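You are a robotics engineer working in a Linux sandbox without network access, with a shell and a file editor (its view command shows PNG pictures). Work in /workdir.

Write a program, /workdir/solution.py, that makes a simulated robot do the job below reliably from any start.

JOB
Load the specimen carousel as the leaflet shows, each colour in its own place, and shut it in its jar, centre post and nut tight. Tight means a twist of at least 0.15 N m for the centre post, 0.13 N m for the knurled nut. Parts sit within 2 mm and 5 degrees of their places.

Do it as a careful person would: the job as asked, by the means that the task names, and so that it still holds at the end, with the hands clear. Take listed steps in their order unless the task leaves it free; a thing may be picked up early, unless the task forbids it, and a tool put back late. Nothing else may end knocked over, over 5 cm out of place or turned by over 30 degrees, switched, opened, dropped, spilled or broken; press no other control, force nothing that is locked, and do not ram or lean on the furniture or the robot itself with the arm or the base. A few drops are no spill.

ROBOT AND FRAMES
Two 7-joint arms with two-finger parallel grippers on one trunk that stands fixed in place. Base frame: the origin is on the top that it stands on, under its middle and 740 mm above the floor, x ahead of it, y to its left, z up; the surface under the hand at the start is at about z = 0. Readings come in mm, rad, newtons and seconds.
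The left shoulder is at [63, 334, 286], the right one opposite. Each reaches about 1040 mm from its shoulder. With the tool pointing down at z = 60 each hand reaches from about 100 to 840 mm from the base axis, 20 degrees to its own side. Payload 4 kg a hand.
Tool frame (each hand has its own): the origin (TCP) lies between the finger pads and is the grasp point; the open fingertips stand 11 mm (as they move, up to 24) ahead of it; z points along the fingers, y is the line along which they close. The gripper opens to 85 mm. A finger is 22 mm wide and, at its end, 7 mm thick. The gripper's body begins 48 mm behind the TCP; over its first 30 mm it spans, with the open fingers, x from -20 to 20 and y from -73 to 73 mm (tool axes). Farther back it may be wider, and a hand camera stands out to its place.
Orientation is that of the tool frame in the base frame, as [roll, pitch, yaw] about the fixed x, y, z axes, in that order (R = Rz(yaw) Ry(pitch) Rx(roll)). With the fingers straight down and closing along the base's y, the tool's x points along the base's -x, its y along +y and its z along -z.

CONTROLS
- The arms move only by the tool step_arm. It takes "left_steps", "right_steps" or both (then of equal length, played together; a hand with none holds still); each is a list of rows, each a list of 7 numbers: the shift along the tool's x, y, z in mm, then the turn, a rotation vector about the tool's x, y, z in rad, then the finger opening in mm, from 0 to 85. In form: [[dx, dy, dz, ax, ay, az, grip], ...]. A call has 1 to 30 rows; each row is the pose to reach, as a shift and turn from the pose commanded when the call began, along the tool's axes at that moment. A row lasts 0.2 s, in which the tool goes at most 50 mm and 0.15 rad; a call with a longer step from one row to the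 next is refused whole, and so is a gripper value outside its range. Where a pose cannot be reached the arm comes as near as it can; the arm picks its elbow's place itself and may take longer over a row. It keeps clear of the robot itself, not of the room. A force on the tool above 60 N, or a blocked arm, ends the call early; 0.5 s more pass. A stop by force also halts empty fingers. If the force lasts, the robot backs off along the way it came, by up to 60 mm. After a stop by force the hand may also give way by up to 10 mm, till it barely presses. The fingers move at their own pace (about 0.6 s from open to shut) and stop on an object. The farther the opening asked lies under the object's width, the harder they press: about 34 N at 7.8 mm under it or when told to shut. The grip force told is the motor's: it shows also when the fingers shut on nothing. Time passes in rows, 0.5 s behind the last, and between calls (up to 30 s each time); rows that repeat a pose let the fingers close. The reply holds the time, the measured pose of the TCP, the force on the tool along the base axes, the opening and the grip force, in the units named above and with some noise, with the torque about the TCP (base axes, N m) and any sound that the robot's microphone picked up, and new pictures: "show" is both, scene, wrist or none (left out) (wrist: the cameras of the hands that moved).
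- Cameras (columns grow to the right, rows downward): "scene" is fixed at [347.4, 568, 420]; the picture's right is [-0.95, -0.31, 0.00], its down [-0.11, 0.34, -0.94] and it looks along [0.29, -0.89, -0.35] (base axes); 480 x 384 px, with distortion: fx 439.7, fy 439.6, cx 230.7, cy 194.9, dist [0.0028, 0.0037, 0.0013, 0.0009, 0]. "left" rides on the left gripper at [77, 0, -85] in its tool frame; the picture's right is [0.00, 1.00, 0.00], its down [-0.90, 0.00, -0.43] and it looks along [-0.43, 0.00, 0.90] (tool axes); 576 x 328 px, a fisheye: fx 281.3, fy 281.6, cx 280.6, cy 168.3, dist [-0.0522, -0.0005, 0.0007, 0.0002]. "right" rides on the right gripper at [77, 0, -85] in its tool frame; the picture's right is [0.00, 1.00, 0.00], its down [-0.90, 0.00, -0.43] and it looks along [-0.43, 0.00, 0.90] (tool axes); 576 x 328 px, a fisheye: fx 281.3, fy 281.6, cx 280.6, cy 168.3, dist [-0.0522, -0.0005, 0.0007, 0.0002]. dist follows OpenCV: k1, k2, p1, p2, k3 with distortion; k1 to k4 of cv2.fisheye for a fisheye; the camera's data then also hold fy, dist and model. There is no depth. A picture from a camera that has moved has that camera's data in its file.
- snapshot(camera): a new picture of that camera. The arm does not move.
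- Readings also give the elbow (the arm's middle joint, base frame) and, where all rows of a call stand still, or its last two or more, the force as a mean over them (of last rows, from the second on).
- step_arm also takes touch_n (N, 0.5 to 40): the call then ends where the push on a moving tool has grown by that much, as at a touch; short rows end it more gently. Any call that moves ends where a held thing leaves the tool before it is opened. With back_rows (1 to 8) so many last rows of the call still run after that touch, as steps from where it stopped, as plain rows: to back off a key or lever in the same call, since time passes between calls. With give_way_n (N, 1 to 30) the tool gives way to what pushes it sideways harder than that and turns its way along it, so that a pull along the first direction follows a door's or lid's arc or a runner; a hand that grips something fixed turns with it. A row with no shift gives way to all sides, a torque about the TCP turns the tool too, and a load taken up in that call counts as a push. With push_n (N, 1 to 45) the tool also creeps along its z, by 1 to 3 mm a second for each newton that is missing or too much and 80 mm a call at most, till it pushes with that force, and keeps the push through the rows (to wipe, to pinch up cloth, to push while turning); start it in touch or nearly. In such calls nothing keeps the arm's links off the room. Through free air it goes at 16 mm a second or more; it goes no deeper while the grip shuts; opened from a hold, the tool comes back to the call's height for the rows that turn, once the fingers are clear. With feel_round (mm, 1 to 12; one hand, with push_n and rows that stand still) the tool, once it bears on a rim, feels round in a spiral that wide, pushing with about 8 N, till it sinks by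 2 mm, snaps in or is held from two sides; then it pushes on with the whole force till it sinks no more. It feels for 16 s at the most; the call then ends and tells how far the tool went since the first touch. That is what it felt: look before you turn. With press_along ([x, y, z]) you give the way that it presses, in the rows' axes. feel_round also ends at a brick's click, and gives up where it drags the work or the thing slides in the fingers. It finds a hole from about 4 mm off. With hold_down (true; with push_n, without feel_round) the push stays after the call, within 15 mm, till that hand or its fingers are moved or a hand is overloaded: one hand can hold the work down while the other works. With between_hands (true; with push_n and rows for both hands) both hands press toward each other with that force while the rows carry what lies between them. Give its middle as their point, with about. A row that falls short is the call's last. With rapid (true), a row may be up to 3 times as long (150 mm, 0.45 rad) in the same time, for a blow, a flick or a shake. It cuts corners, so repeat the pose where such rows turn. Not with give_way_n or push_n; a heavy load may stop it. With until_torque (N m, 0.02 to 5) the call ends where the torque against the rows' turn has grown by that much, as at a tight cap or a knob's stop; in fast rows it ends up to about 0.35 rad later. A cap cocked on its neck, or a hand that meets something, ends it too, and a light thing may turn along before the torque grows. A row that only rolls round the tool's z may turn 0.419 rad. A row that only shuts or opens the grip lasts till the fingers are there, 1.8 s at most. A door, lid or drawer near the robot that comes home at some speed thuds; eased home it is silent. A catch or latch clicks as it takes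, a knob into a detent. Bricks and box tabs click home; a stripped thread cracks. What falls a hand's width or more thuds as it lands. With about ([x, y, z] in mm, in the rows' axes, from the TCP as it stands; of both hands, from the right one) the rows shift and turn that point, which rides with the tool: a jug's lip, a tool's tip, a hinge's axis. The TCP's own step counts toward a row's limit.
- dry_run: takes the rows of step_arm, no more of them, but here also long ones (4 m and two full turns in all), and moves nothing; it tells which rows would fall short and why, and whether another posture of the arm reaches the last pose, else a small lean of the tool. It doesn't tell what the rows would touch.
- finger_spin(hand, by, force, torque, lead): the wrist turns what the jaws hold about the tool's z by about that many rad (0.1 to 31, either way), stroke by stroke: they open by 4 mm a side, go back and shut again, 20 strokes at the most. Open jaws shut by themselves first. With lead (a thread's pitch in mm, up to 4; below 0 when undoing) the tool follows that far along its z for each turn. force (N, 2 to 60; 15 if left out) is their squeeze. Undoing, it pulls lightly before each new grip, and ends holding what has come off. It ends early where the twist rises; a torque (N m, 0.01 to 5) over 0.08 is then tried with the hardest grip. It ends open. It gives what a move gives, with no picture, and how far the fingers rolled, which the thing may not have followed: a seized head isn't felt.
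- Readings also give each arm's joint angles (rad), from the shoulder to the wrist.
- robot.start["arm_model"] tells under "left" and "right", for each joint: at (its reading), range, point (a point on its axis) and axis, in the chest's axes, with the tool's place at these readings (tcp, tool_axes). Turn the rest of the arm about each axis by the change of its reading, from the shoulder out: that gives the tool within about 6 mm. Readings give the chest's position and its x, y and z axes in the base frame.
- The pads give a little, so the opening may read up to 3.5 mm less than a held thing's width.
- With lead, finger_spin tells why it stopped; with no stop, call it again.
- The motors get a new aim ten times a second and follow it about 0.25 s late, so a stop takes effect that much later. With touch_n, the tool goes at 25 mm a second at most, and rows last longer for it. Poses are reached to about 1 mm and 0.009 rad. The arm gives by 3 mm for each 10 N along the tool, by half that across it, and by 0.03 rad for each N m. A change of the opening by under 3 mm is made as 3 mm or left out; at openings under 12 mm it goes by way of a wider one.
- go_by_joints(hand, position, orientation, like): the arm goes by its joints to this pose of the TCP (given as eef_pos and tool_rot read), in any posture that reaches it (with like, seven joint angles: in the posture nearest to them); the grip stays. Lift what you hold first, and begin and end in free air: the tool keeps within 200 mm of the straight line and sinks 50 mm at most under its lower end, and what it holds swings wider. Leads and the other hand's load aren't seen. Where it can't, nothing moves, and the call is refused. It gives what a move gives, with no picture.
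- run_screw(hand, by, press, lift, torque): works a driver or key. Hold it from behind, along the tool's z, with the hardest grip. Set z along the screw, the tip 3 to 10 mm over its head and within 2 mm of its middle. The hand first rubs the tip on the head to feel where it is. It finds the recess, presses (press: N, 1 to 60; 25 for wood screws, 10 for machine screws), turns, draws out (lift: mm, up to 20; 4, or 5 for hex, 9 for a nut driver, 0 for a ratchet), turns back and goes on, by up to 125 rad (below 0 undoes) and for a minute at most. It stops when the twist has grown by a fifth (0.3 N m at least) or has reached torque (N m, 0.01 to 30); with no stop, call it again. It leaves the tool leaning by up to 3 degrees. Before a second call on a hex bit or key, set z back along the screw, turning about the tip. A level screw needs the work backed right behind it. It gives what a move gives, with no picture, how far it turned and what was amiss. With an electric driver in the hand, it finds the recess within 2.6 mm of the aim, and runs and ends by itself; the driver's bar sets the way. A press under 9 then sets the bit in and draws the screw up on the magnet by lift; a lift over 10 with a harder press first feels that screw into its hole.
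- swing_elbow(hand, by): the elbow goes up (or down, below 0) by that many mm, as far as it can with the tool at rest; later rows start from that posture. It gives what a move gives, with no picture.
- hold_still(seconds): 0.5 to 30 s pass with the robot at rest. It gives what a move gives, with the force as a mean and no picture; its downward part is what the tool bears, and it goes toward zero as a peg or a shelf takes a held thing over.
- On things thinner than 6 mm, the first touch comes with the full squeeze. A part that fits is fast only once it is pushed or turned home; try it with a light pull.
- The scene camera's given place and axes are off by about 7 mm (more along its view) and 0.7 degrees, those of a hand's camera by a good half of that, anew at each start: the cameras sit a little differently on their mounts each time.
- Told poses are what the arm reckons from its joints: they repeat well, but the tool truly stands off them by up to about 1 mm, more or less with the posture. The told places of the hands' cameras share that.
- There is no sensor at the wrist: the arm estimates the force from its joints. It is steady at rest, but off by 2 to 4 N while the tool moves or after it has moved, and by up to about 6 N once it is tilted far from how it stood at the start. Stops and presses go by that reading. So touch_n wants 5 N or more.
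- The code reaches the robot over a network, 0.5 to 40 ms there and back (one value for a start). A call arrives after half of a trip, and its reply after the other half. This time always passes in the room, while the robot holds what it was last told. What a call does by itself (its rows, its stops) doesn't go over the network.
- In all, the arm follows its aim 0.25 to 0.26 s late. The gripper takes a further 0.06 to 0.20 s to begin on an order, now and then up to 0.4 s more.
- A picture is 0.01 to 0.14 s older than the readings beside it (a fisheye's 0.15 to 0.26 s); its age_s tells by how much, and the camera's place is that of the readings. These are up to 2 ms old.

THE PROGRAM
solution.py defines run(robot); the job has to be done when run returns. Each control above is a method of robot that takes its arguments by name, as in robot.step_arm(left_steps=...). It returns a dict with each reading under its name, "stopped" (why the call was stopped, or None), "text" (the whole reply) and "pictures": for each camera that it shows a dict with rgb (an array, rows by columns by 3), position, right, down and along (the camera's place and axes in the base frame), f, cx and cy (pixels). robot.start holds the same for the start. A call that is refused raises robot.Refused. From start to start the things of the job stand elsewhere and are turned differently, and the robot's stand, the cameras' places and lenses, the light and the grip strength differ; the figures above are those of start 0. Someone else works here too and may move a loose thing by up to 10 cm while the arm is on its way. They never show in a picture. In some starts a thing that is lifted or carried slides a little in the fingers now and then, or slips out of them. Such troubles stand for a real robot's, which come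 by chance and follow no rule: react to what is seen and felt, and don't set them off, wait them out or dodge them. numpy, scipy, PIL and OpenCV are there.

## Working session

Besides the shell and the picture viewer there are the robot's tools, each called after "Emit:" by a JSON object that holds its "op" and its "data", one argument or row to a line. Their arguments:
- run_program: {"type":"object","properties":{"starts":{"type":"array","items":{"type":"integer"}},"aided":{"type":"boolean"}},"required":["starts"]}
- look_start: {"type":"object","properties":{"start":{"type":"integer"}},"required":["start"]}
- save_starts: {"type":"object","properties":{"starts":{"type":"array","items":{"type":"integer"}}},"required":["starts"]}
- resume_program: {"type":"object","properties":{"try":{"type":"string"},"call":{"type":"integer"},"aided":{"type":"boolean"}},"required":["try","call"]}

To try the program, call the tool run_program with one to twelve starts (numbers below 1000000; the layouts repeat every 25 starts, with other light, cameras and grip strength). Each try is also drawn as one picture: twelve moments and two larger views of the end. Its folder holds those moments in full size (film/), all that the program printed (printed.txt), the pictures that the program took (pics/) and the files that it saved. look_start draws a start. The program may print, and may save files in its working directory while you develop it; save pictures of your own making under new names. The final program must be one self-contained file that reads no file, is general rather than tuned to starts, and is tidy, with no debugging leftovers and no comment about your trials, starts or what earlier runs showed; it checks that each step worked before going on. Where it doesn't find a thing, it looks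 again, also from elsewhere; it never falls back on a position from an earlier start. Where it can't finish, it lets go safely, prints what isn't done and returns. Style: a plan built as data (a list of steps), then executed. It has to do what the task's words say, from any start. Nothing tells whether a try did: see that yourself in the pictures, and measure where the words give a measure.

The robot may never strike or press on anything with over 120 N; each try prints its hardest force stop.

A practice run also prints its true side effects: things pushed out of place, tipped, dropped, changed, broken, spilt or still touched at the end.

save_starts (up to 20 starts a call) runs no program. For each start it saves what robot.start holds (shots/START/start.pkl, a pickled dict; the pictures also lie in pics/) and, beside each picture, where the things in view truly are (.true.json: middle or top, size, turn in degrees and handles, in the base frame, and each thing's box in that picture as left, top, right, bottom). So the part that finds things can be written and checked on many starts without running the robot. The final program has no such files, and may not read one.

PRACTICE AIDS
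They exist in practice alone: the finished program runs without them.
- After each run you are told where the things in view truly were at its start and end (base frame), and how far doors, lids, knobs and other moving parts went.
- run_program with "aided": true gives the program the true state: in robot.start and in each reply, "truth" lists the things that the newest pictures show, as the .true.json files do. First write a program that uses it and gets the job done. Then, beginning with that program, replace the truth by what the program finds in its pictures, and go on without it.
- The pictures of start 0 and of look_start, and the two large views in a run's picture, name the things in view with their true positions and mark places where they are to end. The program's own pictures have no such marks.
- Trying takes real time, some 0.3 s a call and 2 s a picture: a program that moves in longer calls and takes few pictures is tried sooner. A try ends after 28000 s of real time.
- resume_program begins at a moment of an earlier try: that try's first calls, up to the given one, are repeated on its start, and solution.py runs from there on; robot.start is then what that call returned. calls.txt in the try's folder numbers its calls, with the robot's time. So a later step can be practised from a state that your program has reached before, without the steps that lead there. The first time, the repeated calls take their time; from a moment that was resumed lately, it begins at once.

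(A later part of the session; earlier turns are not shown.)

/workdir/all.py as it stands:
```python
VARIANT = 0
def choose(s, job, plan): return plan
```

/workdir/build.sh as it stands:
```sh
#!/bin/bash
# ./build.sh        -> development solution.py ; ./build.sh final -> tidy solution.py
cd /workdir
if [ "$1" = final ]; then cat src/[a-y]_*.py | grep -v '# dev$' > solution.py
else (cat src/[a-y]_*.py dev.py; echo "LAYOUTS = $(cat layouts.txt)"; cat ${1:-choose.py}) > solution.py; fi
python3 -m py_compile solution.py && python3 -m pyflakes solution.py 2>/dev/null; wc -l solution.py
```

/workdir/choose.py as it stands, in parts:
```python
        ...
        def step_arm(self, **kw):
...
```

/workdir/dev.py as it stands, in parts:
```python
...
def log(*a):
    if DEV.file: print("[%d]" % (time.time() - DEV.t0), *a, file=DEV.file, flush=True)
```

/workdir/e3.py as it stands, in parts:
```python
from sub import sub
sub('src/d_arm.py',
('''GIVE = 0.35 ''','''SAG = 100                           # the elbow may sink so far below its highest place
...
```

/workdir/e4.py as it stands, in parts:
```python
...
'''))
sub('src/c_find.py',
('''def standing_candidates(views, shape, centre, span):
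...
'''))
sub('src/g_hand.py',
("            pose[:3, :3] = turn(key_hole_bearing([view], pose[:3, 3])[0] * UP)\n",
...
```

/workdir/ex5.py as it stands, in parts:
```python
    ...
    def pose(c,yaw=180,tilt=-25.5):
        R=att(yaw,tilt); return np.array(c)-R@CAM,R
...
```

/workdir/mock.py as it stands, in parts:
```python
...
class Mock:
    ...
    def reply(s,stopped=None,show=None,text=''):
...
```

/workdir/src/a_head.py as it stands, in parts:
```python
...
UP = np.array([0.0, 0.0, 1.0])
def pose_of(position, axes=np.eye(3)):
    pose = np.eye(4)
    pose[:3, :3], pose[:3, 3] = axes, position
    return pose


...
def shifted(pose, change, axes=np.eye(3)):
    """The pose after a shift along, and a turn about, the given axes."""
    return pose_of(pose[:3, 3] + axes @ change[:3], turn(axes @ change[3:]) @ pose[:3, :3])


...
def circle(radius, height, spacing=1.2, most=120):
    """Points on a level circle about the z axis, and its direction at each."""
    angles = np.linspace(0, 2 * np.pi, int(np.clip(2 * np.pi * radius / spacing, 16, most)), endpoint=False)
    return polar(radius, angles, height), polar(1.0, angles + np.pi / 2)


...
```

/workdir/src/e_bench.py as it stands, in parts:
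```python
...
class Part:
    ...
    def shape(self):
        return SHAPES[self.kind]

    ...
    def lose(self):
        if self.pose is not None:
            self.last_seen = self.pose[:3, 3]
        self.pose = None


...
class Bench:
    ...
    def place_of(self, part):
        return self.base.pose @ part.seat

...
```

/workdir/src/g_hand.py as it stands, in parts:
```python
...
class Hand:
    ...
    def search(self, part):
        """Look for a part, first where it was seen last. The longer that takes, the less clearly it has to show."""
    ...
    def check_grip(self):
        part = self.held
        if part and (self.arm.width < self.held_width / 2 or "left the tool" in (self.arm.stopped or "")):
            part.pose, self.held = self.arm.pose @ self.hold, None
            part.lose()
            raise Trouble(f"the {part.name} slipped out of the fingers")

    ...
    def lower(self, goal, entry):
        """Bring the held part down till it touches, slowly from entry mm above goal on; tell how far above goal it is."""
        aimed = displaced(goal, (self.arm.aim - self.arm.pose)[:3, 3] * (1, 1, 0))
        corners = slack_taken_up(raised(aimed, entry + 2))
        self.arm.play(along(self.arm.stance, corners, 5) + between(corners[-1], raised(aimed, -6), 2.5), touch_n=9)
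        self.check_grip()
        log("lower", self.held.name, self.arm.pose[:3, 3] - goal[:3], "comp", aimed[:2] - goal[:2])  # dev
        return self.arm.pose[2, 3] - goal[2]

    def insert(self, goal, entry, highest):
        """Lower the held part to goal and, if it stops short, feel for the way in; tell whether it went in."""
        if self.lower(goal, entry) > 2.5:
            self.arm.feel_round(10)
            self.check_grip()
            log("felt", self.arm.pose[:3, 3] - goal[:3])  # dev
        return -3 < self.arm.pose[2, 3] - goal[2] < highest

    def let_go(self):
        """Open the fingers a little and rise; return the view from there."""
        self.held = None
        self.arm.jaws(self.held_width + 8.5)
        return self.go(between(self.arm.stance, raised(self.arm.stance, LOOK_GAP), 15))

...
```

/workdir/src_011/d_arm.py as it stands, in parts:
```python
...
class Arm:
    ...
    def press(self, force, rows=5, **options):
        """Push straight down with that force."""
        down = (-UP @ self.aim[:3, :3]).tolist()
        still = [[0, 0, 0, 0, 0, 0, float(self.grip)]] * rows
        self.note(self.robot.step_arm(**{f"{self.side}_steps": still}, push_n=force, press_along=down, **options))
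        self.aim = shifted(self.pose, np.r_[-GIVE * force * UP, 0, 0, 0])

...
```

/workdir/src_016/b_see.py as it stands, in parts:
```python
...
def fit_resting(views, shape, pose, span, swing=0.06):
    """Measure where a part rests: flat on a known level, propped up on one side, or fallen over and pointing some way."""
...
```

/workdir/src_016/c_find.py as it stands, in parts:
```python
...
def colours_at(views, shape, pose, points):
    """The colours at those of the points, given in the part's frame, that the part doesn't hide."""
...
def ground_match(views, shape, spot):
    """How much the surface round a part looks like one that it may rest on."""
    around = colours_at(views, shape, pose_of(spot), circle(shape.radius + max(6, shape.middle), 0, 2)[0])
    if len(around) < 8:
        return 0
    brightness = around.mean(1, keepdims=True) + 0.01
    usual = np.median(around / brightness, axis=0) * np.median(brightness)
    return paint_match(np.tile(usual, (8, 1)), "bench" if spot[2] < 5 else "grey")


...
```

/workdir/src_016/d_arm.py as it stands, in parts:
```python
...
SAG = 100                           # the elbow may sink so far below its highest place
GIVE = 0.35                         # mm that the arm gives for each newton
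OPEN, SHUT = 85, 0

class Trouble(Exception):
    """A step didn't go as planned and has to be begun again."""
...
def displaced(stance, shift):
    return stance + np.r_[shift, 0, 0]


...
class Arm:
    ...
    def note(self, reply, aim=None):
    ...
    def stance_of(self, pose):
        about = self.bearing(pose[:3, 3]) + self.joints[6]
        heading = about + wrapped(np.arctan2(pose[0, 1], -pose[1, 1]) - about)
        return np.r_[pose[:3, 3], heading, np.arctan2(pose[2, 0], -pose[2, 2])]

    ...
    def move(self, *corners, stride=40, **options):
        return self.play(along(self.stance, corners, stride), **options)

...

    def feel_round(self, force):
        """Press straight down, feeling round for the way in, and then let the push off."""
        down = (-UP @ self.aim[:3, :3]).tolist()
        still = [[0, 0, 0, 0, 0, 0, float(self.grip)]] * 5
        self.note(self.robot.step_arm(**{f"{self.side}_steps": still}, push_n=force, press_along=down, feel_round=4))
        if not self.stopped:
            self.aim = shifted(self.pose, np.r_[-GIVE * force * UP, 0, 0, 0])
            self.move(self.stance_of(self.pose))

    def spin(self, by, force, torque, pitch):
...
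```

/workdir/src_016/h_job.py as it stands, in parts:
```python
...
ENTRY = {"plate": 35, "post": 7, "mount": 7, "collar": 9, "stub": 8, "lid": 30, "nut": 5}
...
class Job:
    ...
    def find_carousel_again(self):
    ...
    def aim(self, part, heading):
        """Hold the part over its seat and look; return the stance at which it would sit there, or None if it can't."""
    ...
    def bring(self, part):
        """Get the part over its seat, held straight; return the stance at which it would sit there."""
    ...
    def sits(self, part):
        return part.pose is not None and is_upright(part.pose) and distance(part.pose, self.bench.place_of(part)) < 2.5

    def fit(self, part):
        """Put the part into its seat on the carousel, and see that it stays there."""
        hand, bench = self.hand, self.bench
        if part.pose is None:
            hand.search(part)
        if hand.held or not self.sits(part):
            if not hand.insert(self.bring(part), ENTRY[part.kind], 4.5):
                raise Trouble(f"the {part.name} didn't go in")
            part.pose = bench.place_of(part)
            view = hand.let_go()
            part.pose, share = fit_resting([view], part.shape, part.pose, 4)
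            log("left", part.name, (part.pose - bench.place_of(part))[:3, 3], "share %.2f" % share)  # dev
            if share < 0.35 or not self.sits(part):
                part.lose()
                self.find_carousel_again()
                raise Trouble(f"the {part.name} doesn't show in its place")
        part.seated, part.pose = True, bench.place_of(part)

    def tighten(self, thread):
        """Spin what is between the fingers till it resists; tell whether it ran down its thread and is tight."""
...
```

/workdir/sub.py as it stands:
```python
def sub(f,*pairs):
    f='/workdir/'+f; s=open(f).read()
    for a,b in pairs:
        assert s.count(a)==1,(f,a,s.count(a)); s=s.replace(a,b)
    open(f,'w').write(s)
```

```bash
cd /workdir && python3 - <<'E'
from sub import sub
sub('src/d_arm.py',
('''    def feel_round(self, force):
        """Press straight down, feeling round for the way in, and then let the push off."""
        down = (-UP @ self.aim[:3, :3]).tolist()
        still = [[0, 0, 0, 0, 0, 0, float(self.grip)]] * 5
        self.note(self.robot.step_arm(**{f"{self.side}_steps": still}, push_n=force, press_along=down, feel_round=4))
        if not self.stopped:
            self.aim = shifted(self.pose, np.r_[-GIVE * force * UP, 0, 0, 0])
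            self.move(self.stance_of(self.pose))
''','''    def press(self, force, feeling):
        """Press straight down, feeling round for the way in if that is asked, and then let the push off."""
        start, still = self.aim, [[0, 0, 0, 0, 0, 0, float(self.grip)]] * 8
        options = {"push_n": force, "press_along": (-UP @ start[:3, :3]).tolist()} | ({"feel_round": 4} if feeling else {})
        self.note(self.robot.step_arm(**{f"{self.side}_steps": still}, **options))
        if not self.stopped:
            sideways = SIDE_GIVE * np.array(self.reply[f"{self.side}_contact_force"][:2])
            given = np.r_[sideways if feeling else (self.pose - start)[:2, 3], GIVE * force]
            self.aim = pose_of(self.pose[:3, 3] - given, start[:3, :3])
            self.move(displaced(self.stance, given))
'''),
('''GIVE = 0.35                         # mm that the arm gives for each newton
''','''GIVE, SIDE_GIVE = 0.35, 0.5         # mm that the arm gives for each newton, upward and to the side
'''))
sub('src/g_hand.py',
('''        """Bring the held part down till it touches, slowly from entry mm above goal on; tell how far above goal it is."""''',
 '''        """Bring the held part down till it touches, slowly from entry mm above goal on."""'''),
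('''  # dev
        return self.arm.pose[2, 3] - goal[2]

''','''  # dev

'''),
('''        """Lower the held part to goal and, if it stops short, feel for the way in; tell whether it went in."""
        if self.lower(goal, entry) > 2.5:
            self.arm.feel_round(10)
            self.check_grip()
            log("felt", self.arm.pose[:3, 3] - goal[:3])  # dev
''','''        """Lower the held part to goal; if it stops short, press it, and then feel for the way in. Tell whether it went in."""
        self.lower(goal, entry)
        for feeling in (False, True):
            if self.arm.pose[2, 3] - goal[2] > 2.5:
                self.arm.press(10, feeling)
                self.check_grip()
                log("felt" if feeling else "pressed", self.arm.pose[:3, 3] - goal[:3])  # dev
'''))
E
grep -n "def step_arm" -A32 mock.py | cut -c1-200; cat choose.py; cat dev.py | cut -c1-220 | head -90
```

```text
104:    def step_arm(s,left_steps=None,right_steps=None,show=None,touch_n=None,**kw):
105-        side,rows=('left',left_steps) if left_steps else('right',right_steps); T0=s.tool[side]; assert 1<=len(rows)<=30; prev=np.zeros(7); s.t+=.5
106-        for r in np.array(rows):
107-            da=(Rot.from_rotvec(r[3:6])*Rot.from_rotvec(prev[3:6]).inv()).as_rotvec(); roll=np.linalg.norm(da[:2])<1e-3 and np.linalg.norm((r-prev)[:3])<1e-3
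108-            if np.linalg.norm((r-prev)[:3])>50 or np.linalg.norm(da)>(.419 if roll else .15): raise s.Refused('step too long %s'%(r-prev))
109-            prev=r; s.t+=.2; before=s.tool[side]; s.tool[side]=T0@S.pose_of(r[:3],S.turn(r[3:6]))
110-            if side=='left': continue
111-            s.follow()
112-            if s.held:
113-                s.held.pose=s.tool[side]@s.hold; under=s.floor(s.held)-s.held.pose[2,3]; s.since+=1
114-                if s.held.kind in('post','nut') and under>-1.5 and roll:
115-                    s.turns+=da[2]/6.283
116-                    if s.turns>4.1 and 'until_torque' in kw: return s.reply('torque grown',show)
117-                if under>.5 and touch_n:
118-                    s.tool[side][2,3]+=under; s.held.pose[2,3]+=under; return s.reply("the commanded pose now lies on the row's line",show)
119-                f=s.events.get(('lift',s.lifts))
120-                f=f or s.events.get(('kind',s.held.kind,s.held.paint)) 
121-                if f and s.since==6:
122-                    s.events.pop(('kind',s.held.kind,s.held.paint),0)
123-                    t=s.held; f(s,t)
124-                    if not s.held: s.w=0; return s.reply('the held thing left the tool',show)
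125-            s.jaw(r[6]); pts=S.moved(s.tool[side],S.hand_points(round(s.w)))
126-            if s.held: pts2=S.moved(s.held.pose,S.part_points(s.held.shape))
127-            for t in s.things:
128-                if t is not s.held and np.linalg.norm((t.pose-s.tool[side])[:3,3])<220:
129-                    if S.gap_to(t.shape,t.pose,pts)<-.5: print('MOCK hand hits',t.kind,t.paint,'call',s.n+1)
130-                    if s.held and np.linalg.norm((before-s.tool[side])[:2,3])>6 and S.gap_to(t.shape,t.pose,pts2)<-.5 and s.held.kind!='lid': print('MOCK',s.held.kind,'hits',t.kind,'call',s.n+1)
131-        return s.reply(None,show)
132-    def follow(s):
133-        T=s.tool['right']; s.q=ik.step(s.q,T[:3,3],T[:3,:3],it=4); p,Rm,_,P=ik.fk(s.q); e=P[3]-P[1]; room=e[2]+max(e[1],-130); s.worst=min(s.worst,room)
134-        if room<-5 or s.q[5]<.03 or np.linalg.norm(p-T[:3,3])>3 or abs(s.q[[0,2,4,6]]).max()>3: print('MOCK posture call',s.n+1,'room %.0f'%room,s.q.round(2),T[:3,3].round(),'off %.0f'%np.linalg.n
135-    def swing_elbow(s,hand,by):
136-        T=s.tool[hand]; s.swings+=1; s.t+=2; z0=ik.fk(s.q)[3][3,2]
VARIANT = 0
def arm_drops(s, job, names, seed):
    rng = np.random.default_rng(seed); real = s.robot; names = set(names)
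    class Dropper:
        def __getattr__(self, name): return getattr(real, name)
        def step_arm(self, **kw):
            h = job.hand; rows = kw.get("right_steps")
            if rows and h.held and h.held.name in names and len(rows) > 6 and "touch_n" not in kw:
                names.discard(h.held.name); k = int(rng.integers(1, min(8, len(rows) - 3) if rng.random() < .6 else len(rows) - 3))
                if h.held.kind in ("plate", "lid"):
                    d = rng.uniform(135, 180); k = next(i for i, r in enumerate(rows) if np.linalg.norm((moved(h.arm.aim, r[:3]) - job.bench.base.pose[:3, 3])[:2]) < d + 25)
                for r in rows[k:k + 2]: r[6] = h.held_width + 7
                log("DROP", h.held.name, "row", k, "of", len(rows), moved(h.arm.aim, rows[k][:3]))
                r = dict(real.step_arm(**{**kw, "right_steps": rows[:k + 2]})); r["stopped"] = "the held thing left the tool"; return r
            return real.step_arm(**kw)
    s.robot = Dropper()
def wander(job):
    h, arm, b = job.hand, job.arm, job.bench; rng = np.random.default_rng(DEV.seed)
    n = 0
    while n < MOVES:
        spot = np.array([rng.uniform(330, 950), rng.uniform(-680, 150), 0])
        if b.trespass(spot) > 0: continue
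        if rng.random() < .3:
            log("LOOK", spot); h.look_at(spot, rng.choice([175, 210, 250])); n += 1
        else:
            for k in range(30):
                st = np.r_[spot + 25 * UP, arm.bearing(spot) + rng.choice(SWINGS), rng.choice([0, rng.choice(TILTS), .82])]
                if all(arm.reaches(x) for x in (st, raised(st, 45), backed_off(st, 45))): break
            else: continue
            top = raised(st, 45); top = raised(top, max(0, h.clear_height(top, [30]) - top[2]))
            if b.trespass(h.points_at(st, [30])) > 20: continue
            log("GOAL", top, "swing %.2f bend %.2f" % (top[3] - arm.bearing(top), arm.bend(top))); h.travel(top, grip=30); n += 1
        e = arm.reply["right_elbow"] - arm.shoulder
        log("POST sag %.0f room %.0f q5 %.2f err %.1f" % (arm.highest_elbow(arm.stance)[2] - e[2], elbow_room(e), arm.joints[5], distance(arm.aim, arm.pose)))
def choose(s, job, plan):
    if np.linalg.norm(np.array(LAYOUTS[s.layout]) - s.start["right_eef_pos"]) > 1: return plan
    of = lambda *kinds: [st for st in plan if not st.arguments or st.arguments[0].kind in kinds]
    rng = np.random.default_rng(s.layout + SEED); name = lambda kind, n: list(rng.choice([p.name for p in job.bench.of_kind(kind)], n, replace=False))
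    mode = MODES.get(s.layout)
    if mode == "stubs": arm_drops(s, job, name("stub", 5), s.layout + SEED); return of("plate", "stub")
    if mode == "parts": arm_drops(s, job, name("post", 1) + name("mount", 2) + name("collar", 2), s.layout + SEED); return of("plate", "post", "mount", "collar")
    if mode == "rings": arm_drops(s, job, name("mount", 3) + name("collar", 3), s.layout + SEED); return of("plate", "mount", "collar")
    if mode == "wide": arm_drops(s, job, ["plate", "lid"], s.layout + SEED); return of("plate", "lid")
    if mode == "wander": global ATTEMPTS; ATTEMPTS = 2; s.seed = s.layout + SEED; return plan[:2] + [Step("wander", wander)]
    if mode == "top": arm_drops(s, job, ["plate", "lid", "knurled nut"], s.layout + SEED); return of("plate", "post", "lid", "nut")
    return plan
SEED = 100; MOVES = 70
MODES = {1: "wander", 2: "wander", 0: "wide", 3: "wide", 4: "wide", 5: "rings", 6: "stubs", 7: "stubs", 8: "stubs", 9: "rings", 10: "parts", 11: "stubs"}


# ---- development harness
import pickle, time
np.set_printoptions(precision=2, suppress=True, linewidth=220)
class Dev:
    def __init__(s): s.n = 0; s.texts = []; s.meta = {}; s.job = None; s.file = None; s.t0 = time.time()
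    def begin(s, robot):
        s.robot = robot; s.start = robot.start; s.Refused = robot.Refused; s.file = open("log.txt", "w")
        s.layout = int(np.linalg.norm(np.array(LAYOUTS) - robot.start["right_eef_pos"], axis=1).argmin())
        return s
    def __getattr__(s, name):
        def call(**kw):
            s.n += 1
            r = getattr(s.robot, name)(**kw)
            rest = " ".join(l for l in r["text"].split("\n") if not l.startswith(("left_", "right_", "time", "chest", "right joints", "left joints")))
            s.texts.append(rest)
            if "right_eef_pos" in r:
                o = {k: v for k, v in kw.items() if not k.endswith("steps") and k not in ("hand", "like", "position", "orientation", "press_along")}
                log("  #%d %s[%d] %s t=%.1f p=%s rot=%s F=%s Tz=%.2f w=%.1f/%.0f q=%s %s" % (s.n, name[:4], len(kw.get("right_steps", ())), o, r["time"], r["right_eef_pos"], np.round(r["right_tool_rot"], 3).tolist(), r["
                if s.job:
                    j = s.job; h = j.hand
                    s.meta[s.n] = dict(pos=r["right_eef_pos"], rot=r["right_tool_rot"], width=r["right_width"], mount=h.camera.mount, grey=h.camera.grey, held=h.held and h.held.name, hold=None if h.hold is None else h.ho
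                                       parts={p.name: (p.kind, p.paint, None if p.pose is None else p.pose.copy(), p.seat if p.seated else None) for p in j.bench.parts})
                    if s.n % 5 == 0: s.end()
            return r
        return call
    def end(s): pickle.dump(s.meta, open("meta.pkl", "wb"))
    def twist_test(s, job):
        arm = job.arm; w = arm.width
        def tz(n=6): return np.mean([s.robot.hold_still(seconds=0.5)["right_ft_torque"][2] for _ in range(n)])
        if VARIANT != "twist": return
        st = arm.stance
        if arm.joints[6] < -2.3: arm.move(st + [0, 0, 0, 1.0, 0]); st = arm.stance
        t0 = tz(); arm.jaws(0); t1 = tz(); out = []
        for a in (0.03, 0.1, 0.3):
            arm.move(st - [0, 0, 0, a, 0]); out.append((a, round(float(st[3] - arm.stance_of(arm.pose)[3]), 3), round(tz(), 3)))
        arm.jaws(w); log("twist open %.3f shut %.3f" % (t0, t1), out, "open %.3f" % tz())
    def choose(s, job, plan):
        s.job = job
        return choose(s, job, plan)
DEV = Dev()
def log(*a):
    if DEV.file: print("[%d]" % (time.time() - DEV.t0), *a, file=DEV.file, flush=True)
```

```bash
cd /workdir && ./build.sh all.py && (for a in "3 none" "5 moves"; do OMP_NUM_THREADS=1 timeout 500 python3 -u mock.py $a > "v/mock_${a// /_}.txt" 2>&1 & done; wait; for f in v/mock_3_none.txt v/mock_5_moves.txt; do echo == $f; grep -E "MOCK|TROUBLE|Error|Not done|loaded|Trace" $f | head -12; tail -2 $f | cut -c1-200; done)
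```

```text
1860 solution.py
== v/mock_3_none.txt
The carousel is loaded and shut in its jar.
plate 0.0; centre post 0.1; black mount 0.1; red mount 0.1; green mount 0.0; black mount's collar 0.1; red mount's collar 0.1; green mount's collar 0.1; yellow stub 1.2; black stub 1.2; orange stub 1.
real 34
== v/mock_5_moves.txt
MOCK shove base (70, 50)
MOCK shove rack (40, 60)
Not done: put the plate in its place; put the yellow stub in its place; put the black stub in its place; put the orange stub in its place; put the blue stub in its place; put the white stub in its place; put the red stub in its place; put the teal stub in its place; put the pink stub in its place; put the green stub in its place; put the purple stub in its place
plate 0.0; centre post 91.4; black mount 235.9; red mount 124.5; green mount 331.8; black mount's collar 241.7; red mount's collar 186.5; green mount's collar 234.6; yellow stub 270.5; black stub 254.
real 132
```

```bash
cd /workdir && cut -c1-170 v/mock_5_moves.txt | head -70; sed -n '/__main__/,$p' mock.py | cut -c1-240
```

```text
MOCK shove base (70, 50)
put the plate in its place: the plate doesn't show in its place
MOCK shove rack (40, 60)
put the plate in its place: the plate is nowhere to be seen
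Not done: put the plate in its place; put the yellow stub in its place; put the black stub in its place; put the orange stub in its place; put the blue stub in its place;
swings 2 room 17 calls 116 time 252
plate 0.0; centre post 91.4; black mount 235.9; red mount 124.5; green mount 331.8; black mount's collar 241.7; red mount's collar 186.5; green mount's collar 234.6; yell
real 132
if __name__=='__main__':
    name=sys.argv[2] if len(sys.argv)>2 else 'none'; D='/tmp/mock/'+name; os.makedirs(D,exist_ok=True); os.chdir(D); ev,kinds=SCEN[name]
    if kinds: S.choose=lambda s,job,plan:[st for st in plan if not st.arguments or st.arguments[0].kind in kinds]
    m=Mock(int(sys.argv[1]),ev); t0=time.time(); S.run(m); m.report(); print('real %.0f'%(time.time()-t0))
```

```bash
cd /workdir && grep -n '"moves"\|moves' mock.py | cut -c1-300; grep -v "spot " /tmp/mock/moves/log.txt | sed -E 's/ rot=.*w=/ w=/; s/q=\[[^]]*\]//' | cut -c1-170 | sed -n 14,62p
```

```text
178: 'moves':({17:shove('base',None,(70,50),.4),42:shove('rack',None,(40,60),.3)},('plate','stub')),
[1] calibrated [ 580.   -324.99    0.  ] 1.0 [ 79.51  -0.83 -84.03] [139. 139. 139.]
[14] rack (523.4747924804688, -35.17034149169922) (48.96413040161133, 192.3555908203125) 41.60789489746094
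[14] === STEP put the plate in its place
[14] grasp plate [ 408.92 -132.03   36.28    0.18    0.  ] width 22.0 opening 34.0
[15]   #11 step[12] {'show': 'wrist'} t=24.0 p=[408.9, -132.0, 81.3] w=34.0/0  
[15] measure plate shift [0.09 0.08 0.  ] share 1.00 paint 1.00
[15] grasp plate [ 409.01 -131.95   36.28    0.88    0.  ] width 22.0 opening 34.0
[15]   #12 step[8] {'show': 'wrist'} t=26.1 p=[409.0, -132.0, 81.3] w=34.0/0  
[15] measure plate shift [-0.02 -0.1   0.  ] share 1.00 paint 1.00
[15]   #13 step[9] {'touch_n': 8} t=28.4 p=[409.0, -132.1, 36.3] w=34.0/0  
[15]   #14 step[1] {} t=29.1 p=[409.0, -132.1, 36.3] w=21.6/0  
[15]   #15 step[19] {'show': 'wrist'} t=33.4 p=[560.7, -330.4, 107.3] w=21.6/0  
[15] hold plate [ 0.03  0.   36.3 ] shift [ 0.01 -0.    0.  ] 0.89 free [ 0.03 -0.   -0.07] [-0.   -0.03 -0.  ] 0.89
[15] yaw in hand -0.0
[15] carousel [ 579.99 -324.97   -0.02] 45.8 shift [-0.    0.02 -0.02] share 1.00
[15] hole None
[15]   #16 step[26] {'touch_n': 9} t=38.7 p=[580.0, -325.0, 56.3] w=21.6/0  the commanded pose now lies on the row's line
[15] lower plate [ 0.05 -0.02  0.02] comp [ 0.02 -0.03]
[15]   #17 step[1] {} t=39.4 p=[580.0, -325.0, 56.3] w=30.1/0  
[15]   #18 step[4] {'show': 'wrist'} t=40.7 p=[580.0, -325.0, 101.3] w=30.1/0  
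[15] left plate [ 2.07 -0.3   0.  ] share 0.10
[15]   #19 step[8] {'show': 'wrist'} t=42.8 p=[544.4, -325.8, 169.9] w=85.0/0  
[16]   #20 step[5] {'show': 'wrist'} t=44.3 p=[615.4, -340.8, 149.9] w=15.0/0  
[16]   #21 step[7] {'show': 'wrist'} t=46.2 p=[615.4, -210.8, 149.9] w=15.0/0  
[16] carousel [ 649.95 -275.24    0.73] 74.1 shift [-0.11 -0.25  0.73] share 0.81
[16] TROUBLE the plate doesn't show in its place
[16] === STEP put the plate in its place
[16]   #22 step[2] {} t=47.1 p=[615.4, -210.8, 179.9] w=15.0/0  
[16]   #23 step[8] {'show': 'wrist'} t=49.2 p=[546.5, -388.6, 139.9] w=15.0/0  
[16]   #24 step[7] {'show': 'wrist'} t=51.1 p=[546.5, -263.6, 139.9] w=15.0/0  
[19] seems plate 0.22 [ 651.18 -283.48   20.73] 1.00
[19] seems plate 0.20 [ 722.31 -287.5    14.79] 0.99
[19] seems plate 0.16 [ 626.27 -207.82   10.83] 0.99
[19] seems plate 0.15 [ 709.3  -237.49   11.39] 0.98
[19] seems plate 0.13 [ 663.79 -234.99   -1.17] 0.90
[19] seems plate 0.12 [ 663.96 -235.78   34.64] 0.90
[19]   #25 step[7] {'show': 'wrist'} t=53.0 p=[544.4, -423.4, 139.9] w=15.0/0  
[19]   #26 step[7] {'show': 'wrist'} t=54.9 p=[544.4, -298.4, 139.9] w=15.0/0  
[22] seems plate 0.17 [ 626.96 -204.82   12.05] 0.98
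[22] seems plate 0.16 [ 718.9  -286.77   13.55] 0.98
[22] seems plate 0.16 [ 591.08 -229.32   14.18] 0.98
[22] seems plate 0.15 [ 676.01 -211.82   15.25] 0.98
[22] seems plate 0.14 [ 706.96 -235.71   11.66] 0.98
[22] seems plate 0.14 [ 734.68 -554.03   52.  ] 1.00
[22]   #27 step[9] {'show': 'wrist'} t=57.2 p=[724.4, -423.3, 139.9] w=15.0/0  
[22]   #28 step[7] {'show': 'wrist'} t=59.1 p=[724.4, -298.3, 139.9] w=15.0/0  
[25] seems plate 0.27 [ 665.04 -253.96   21.84] 0.96
[25]   #29 step[6] {'show': 'wrist'} t=60.8 p=[629.4, -307.5, 100.8] w=15.0/0  
[25]   #30 step[6] {'show': 'wrist'} t=62.5 p=[629.4, -202.1, 100.8] w=15.0/0  
```

```bash
cd /workdir && python3 - <<'E'
from sub import sub
sub('src/c_find.py',
('''    around = colours_at(views, shape, pose_of(spot), circle(shape.radius + max(6, shape.middle), 0, 2)[0])
''','''    margin = max(6, shape.middle, shape.radius / 4)
    around = colours_at(views, shape, pose_of(spot), circle(shape.radius + margin, 0, 2)[0])
'''))
sub('src/h_job.py',
('''    def fit(self, part):
        """Put the part into its seat on the carousel, and see that it stays there."""
        hand, bench = self.hand, self.bench
        if part.pose is None:
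            hand.search(part)
        if hand.held or not self.sits(part):
            if not hand.insert(self.bring(part), ENTRY[part.kind], 4.5):
                raise Trouble(f"the {part.name} didn't go in")
            part.pose = bench.place_of(part)
            view = hand.let_go()
            part.pose, share = fit_resting([view], part.shape, part.pose, 4)
            log("left", part.name, (part.pose - bench.place_of(part))[:3, 3], "share %.2f" % share)  # dev
            if share < 0.35 or not self.sits(part):
                part.lose()
                self.find_carousel_again()
                raise Trouble(f"the {part.name} doesn't show in its place")
        part.seated, part.pose = True, bench.place_of(part)
''','''    def fit(self, part):
        """Put the part into its seat on the carousel, and see that it stays there. It may be there from an earlier try."""
        hand, bench = self.hand, self.bench
        if part.pose is None:
            hand.search(part)
        if not hand.held and self.sits(part):
            part.seated = True
            return self.find_carousel_again()
        if not hand.insert(self.bring(part), ENTRY[part.kind], 4.5):
            raise Trouble(f"the {part.name} didn't go in")
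        part.pose = bench.place_of(part)
        part.pose, share = fit_resting([hand.let_go()], part.shape, part.pose, 4)
        log("left", part.name, (part.pose - bench.place_of(part))[:3, 3], "share %.2f" % share)  # dev
        if share < 0.35 or not self.sits(part):
            part.lose()
            self.find_carousel_again()
            raise Trouble(f"the {part.name} doesn't show in its place")
        part.seated, part.pose = True, bench.place_of(part)
'''))
E
./build.sh all.py && (for a in "5 moves" "4 prop"; do OMP_NUM_THREADS=1 timeout 560 python3 -u mock.py $a > "v/mock_${a// /_}.txt" 2>&1 & done; wait; for f in v/mock_5_moves.txt v/mock_4_prop.txt; do echo == $f; cut -c1-220 $f | head -16; done); grep -E "carousel|close" /tmp/mock/moves/log.txt | head
```

```text
1862 solution.py
== v/mock_5_moves.txt
MOCK shove base (70, 50)
put the plate in its place: the plate doesn't show in its place
MOCK shove rack (40, 60)
The carousel is loaded and shut in its jar.
swings 0 room 170 calls 104 time 219
plate 0.0; centre post 91.4; black mount 235.9; red mount 124.5; green mount 331.8; black mount's collar 241.7; red mount's collar 186.5; green mount's collar 234.6; yellow stub 1.3; black stub 1.3; orange stub 1.3; blue
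real 30
== v/mock_4_prop.txt
MOCK prop plate [ 435. -260.    9.] 0.11
put the plate in its place: the plate slipped out of the fingers
MOCK prop lid [ 655. -478.   15.] 0.17
put the lid in its place: the lid slipped out of the fingers
The carousel is loaded and shut in its jar.
swings 0 room 51 calls 55 time 254
plate 0.0; centre post 0.1; black mount 180.7; red mount 203.0; green mount 392.8; black mount's collar 250.5; red mount's collar 223.0; green mount's collar 280.9; yellow stub 332.6; black stub 317.8; orange stub 234.0;
real 24
[15] carousel [ 579.99 -324.97   -0.02] 45.8 shift [-0.    0.02 -0.02] share 1.00
[15] carousel [ 649.95 -275.24    0.73] 74.1 shift [-0.11 -0.25  0.73] share 0.81
[19] close 0.77 [ 650. -275.   21.] 1.00
[19] carousel [ 650.07 -275.08    0.1 ] 68.8 shift [ 0.02 -0.06  0.1 ] share 0.98
[20] carousel [ 650.03 -275.02   -0.  ] 68.7 shift [-0.03  0.06 -0.1 ] share 0.93
[21] carousel [ 650.05 -274.96    0.03] 68.7 shift [0.02 0.06 0.03] share 1.00
[23] carousel [ 650.04 -275.      0.05] 68.7 shift [-0.01 -0.04  0.02] share 1.00
[24] carousel [ 650.03 -274.99   -0.09] 68.7 shift [-0.01  0.01 -0.14] share 1.00
[25] carousel [ 650.02 -275.02   -0.13] 68.8 shift [-0.01 -0.03 -0.04] share 0.98
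[26] carousel [ 650.07 -275.      0.01] 68.8 shift [0.05 0.02 0.14] share 0.95
```

```bash
cd /workdir && python3 - <<'E'
from sub import sub
sub('src/h_job.py',('and see that it stays there. It may be there from an earlier try."""','unless it already sits there, and see that it stays."""'))
E
./build.sh all.py && rm -rf src_017 && cp -r src src_017
```

```text
1862 solution.py
```

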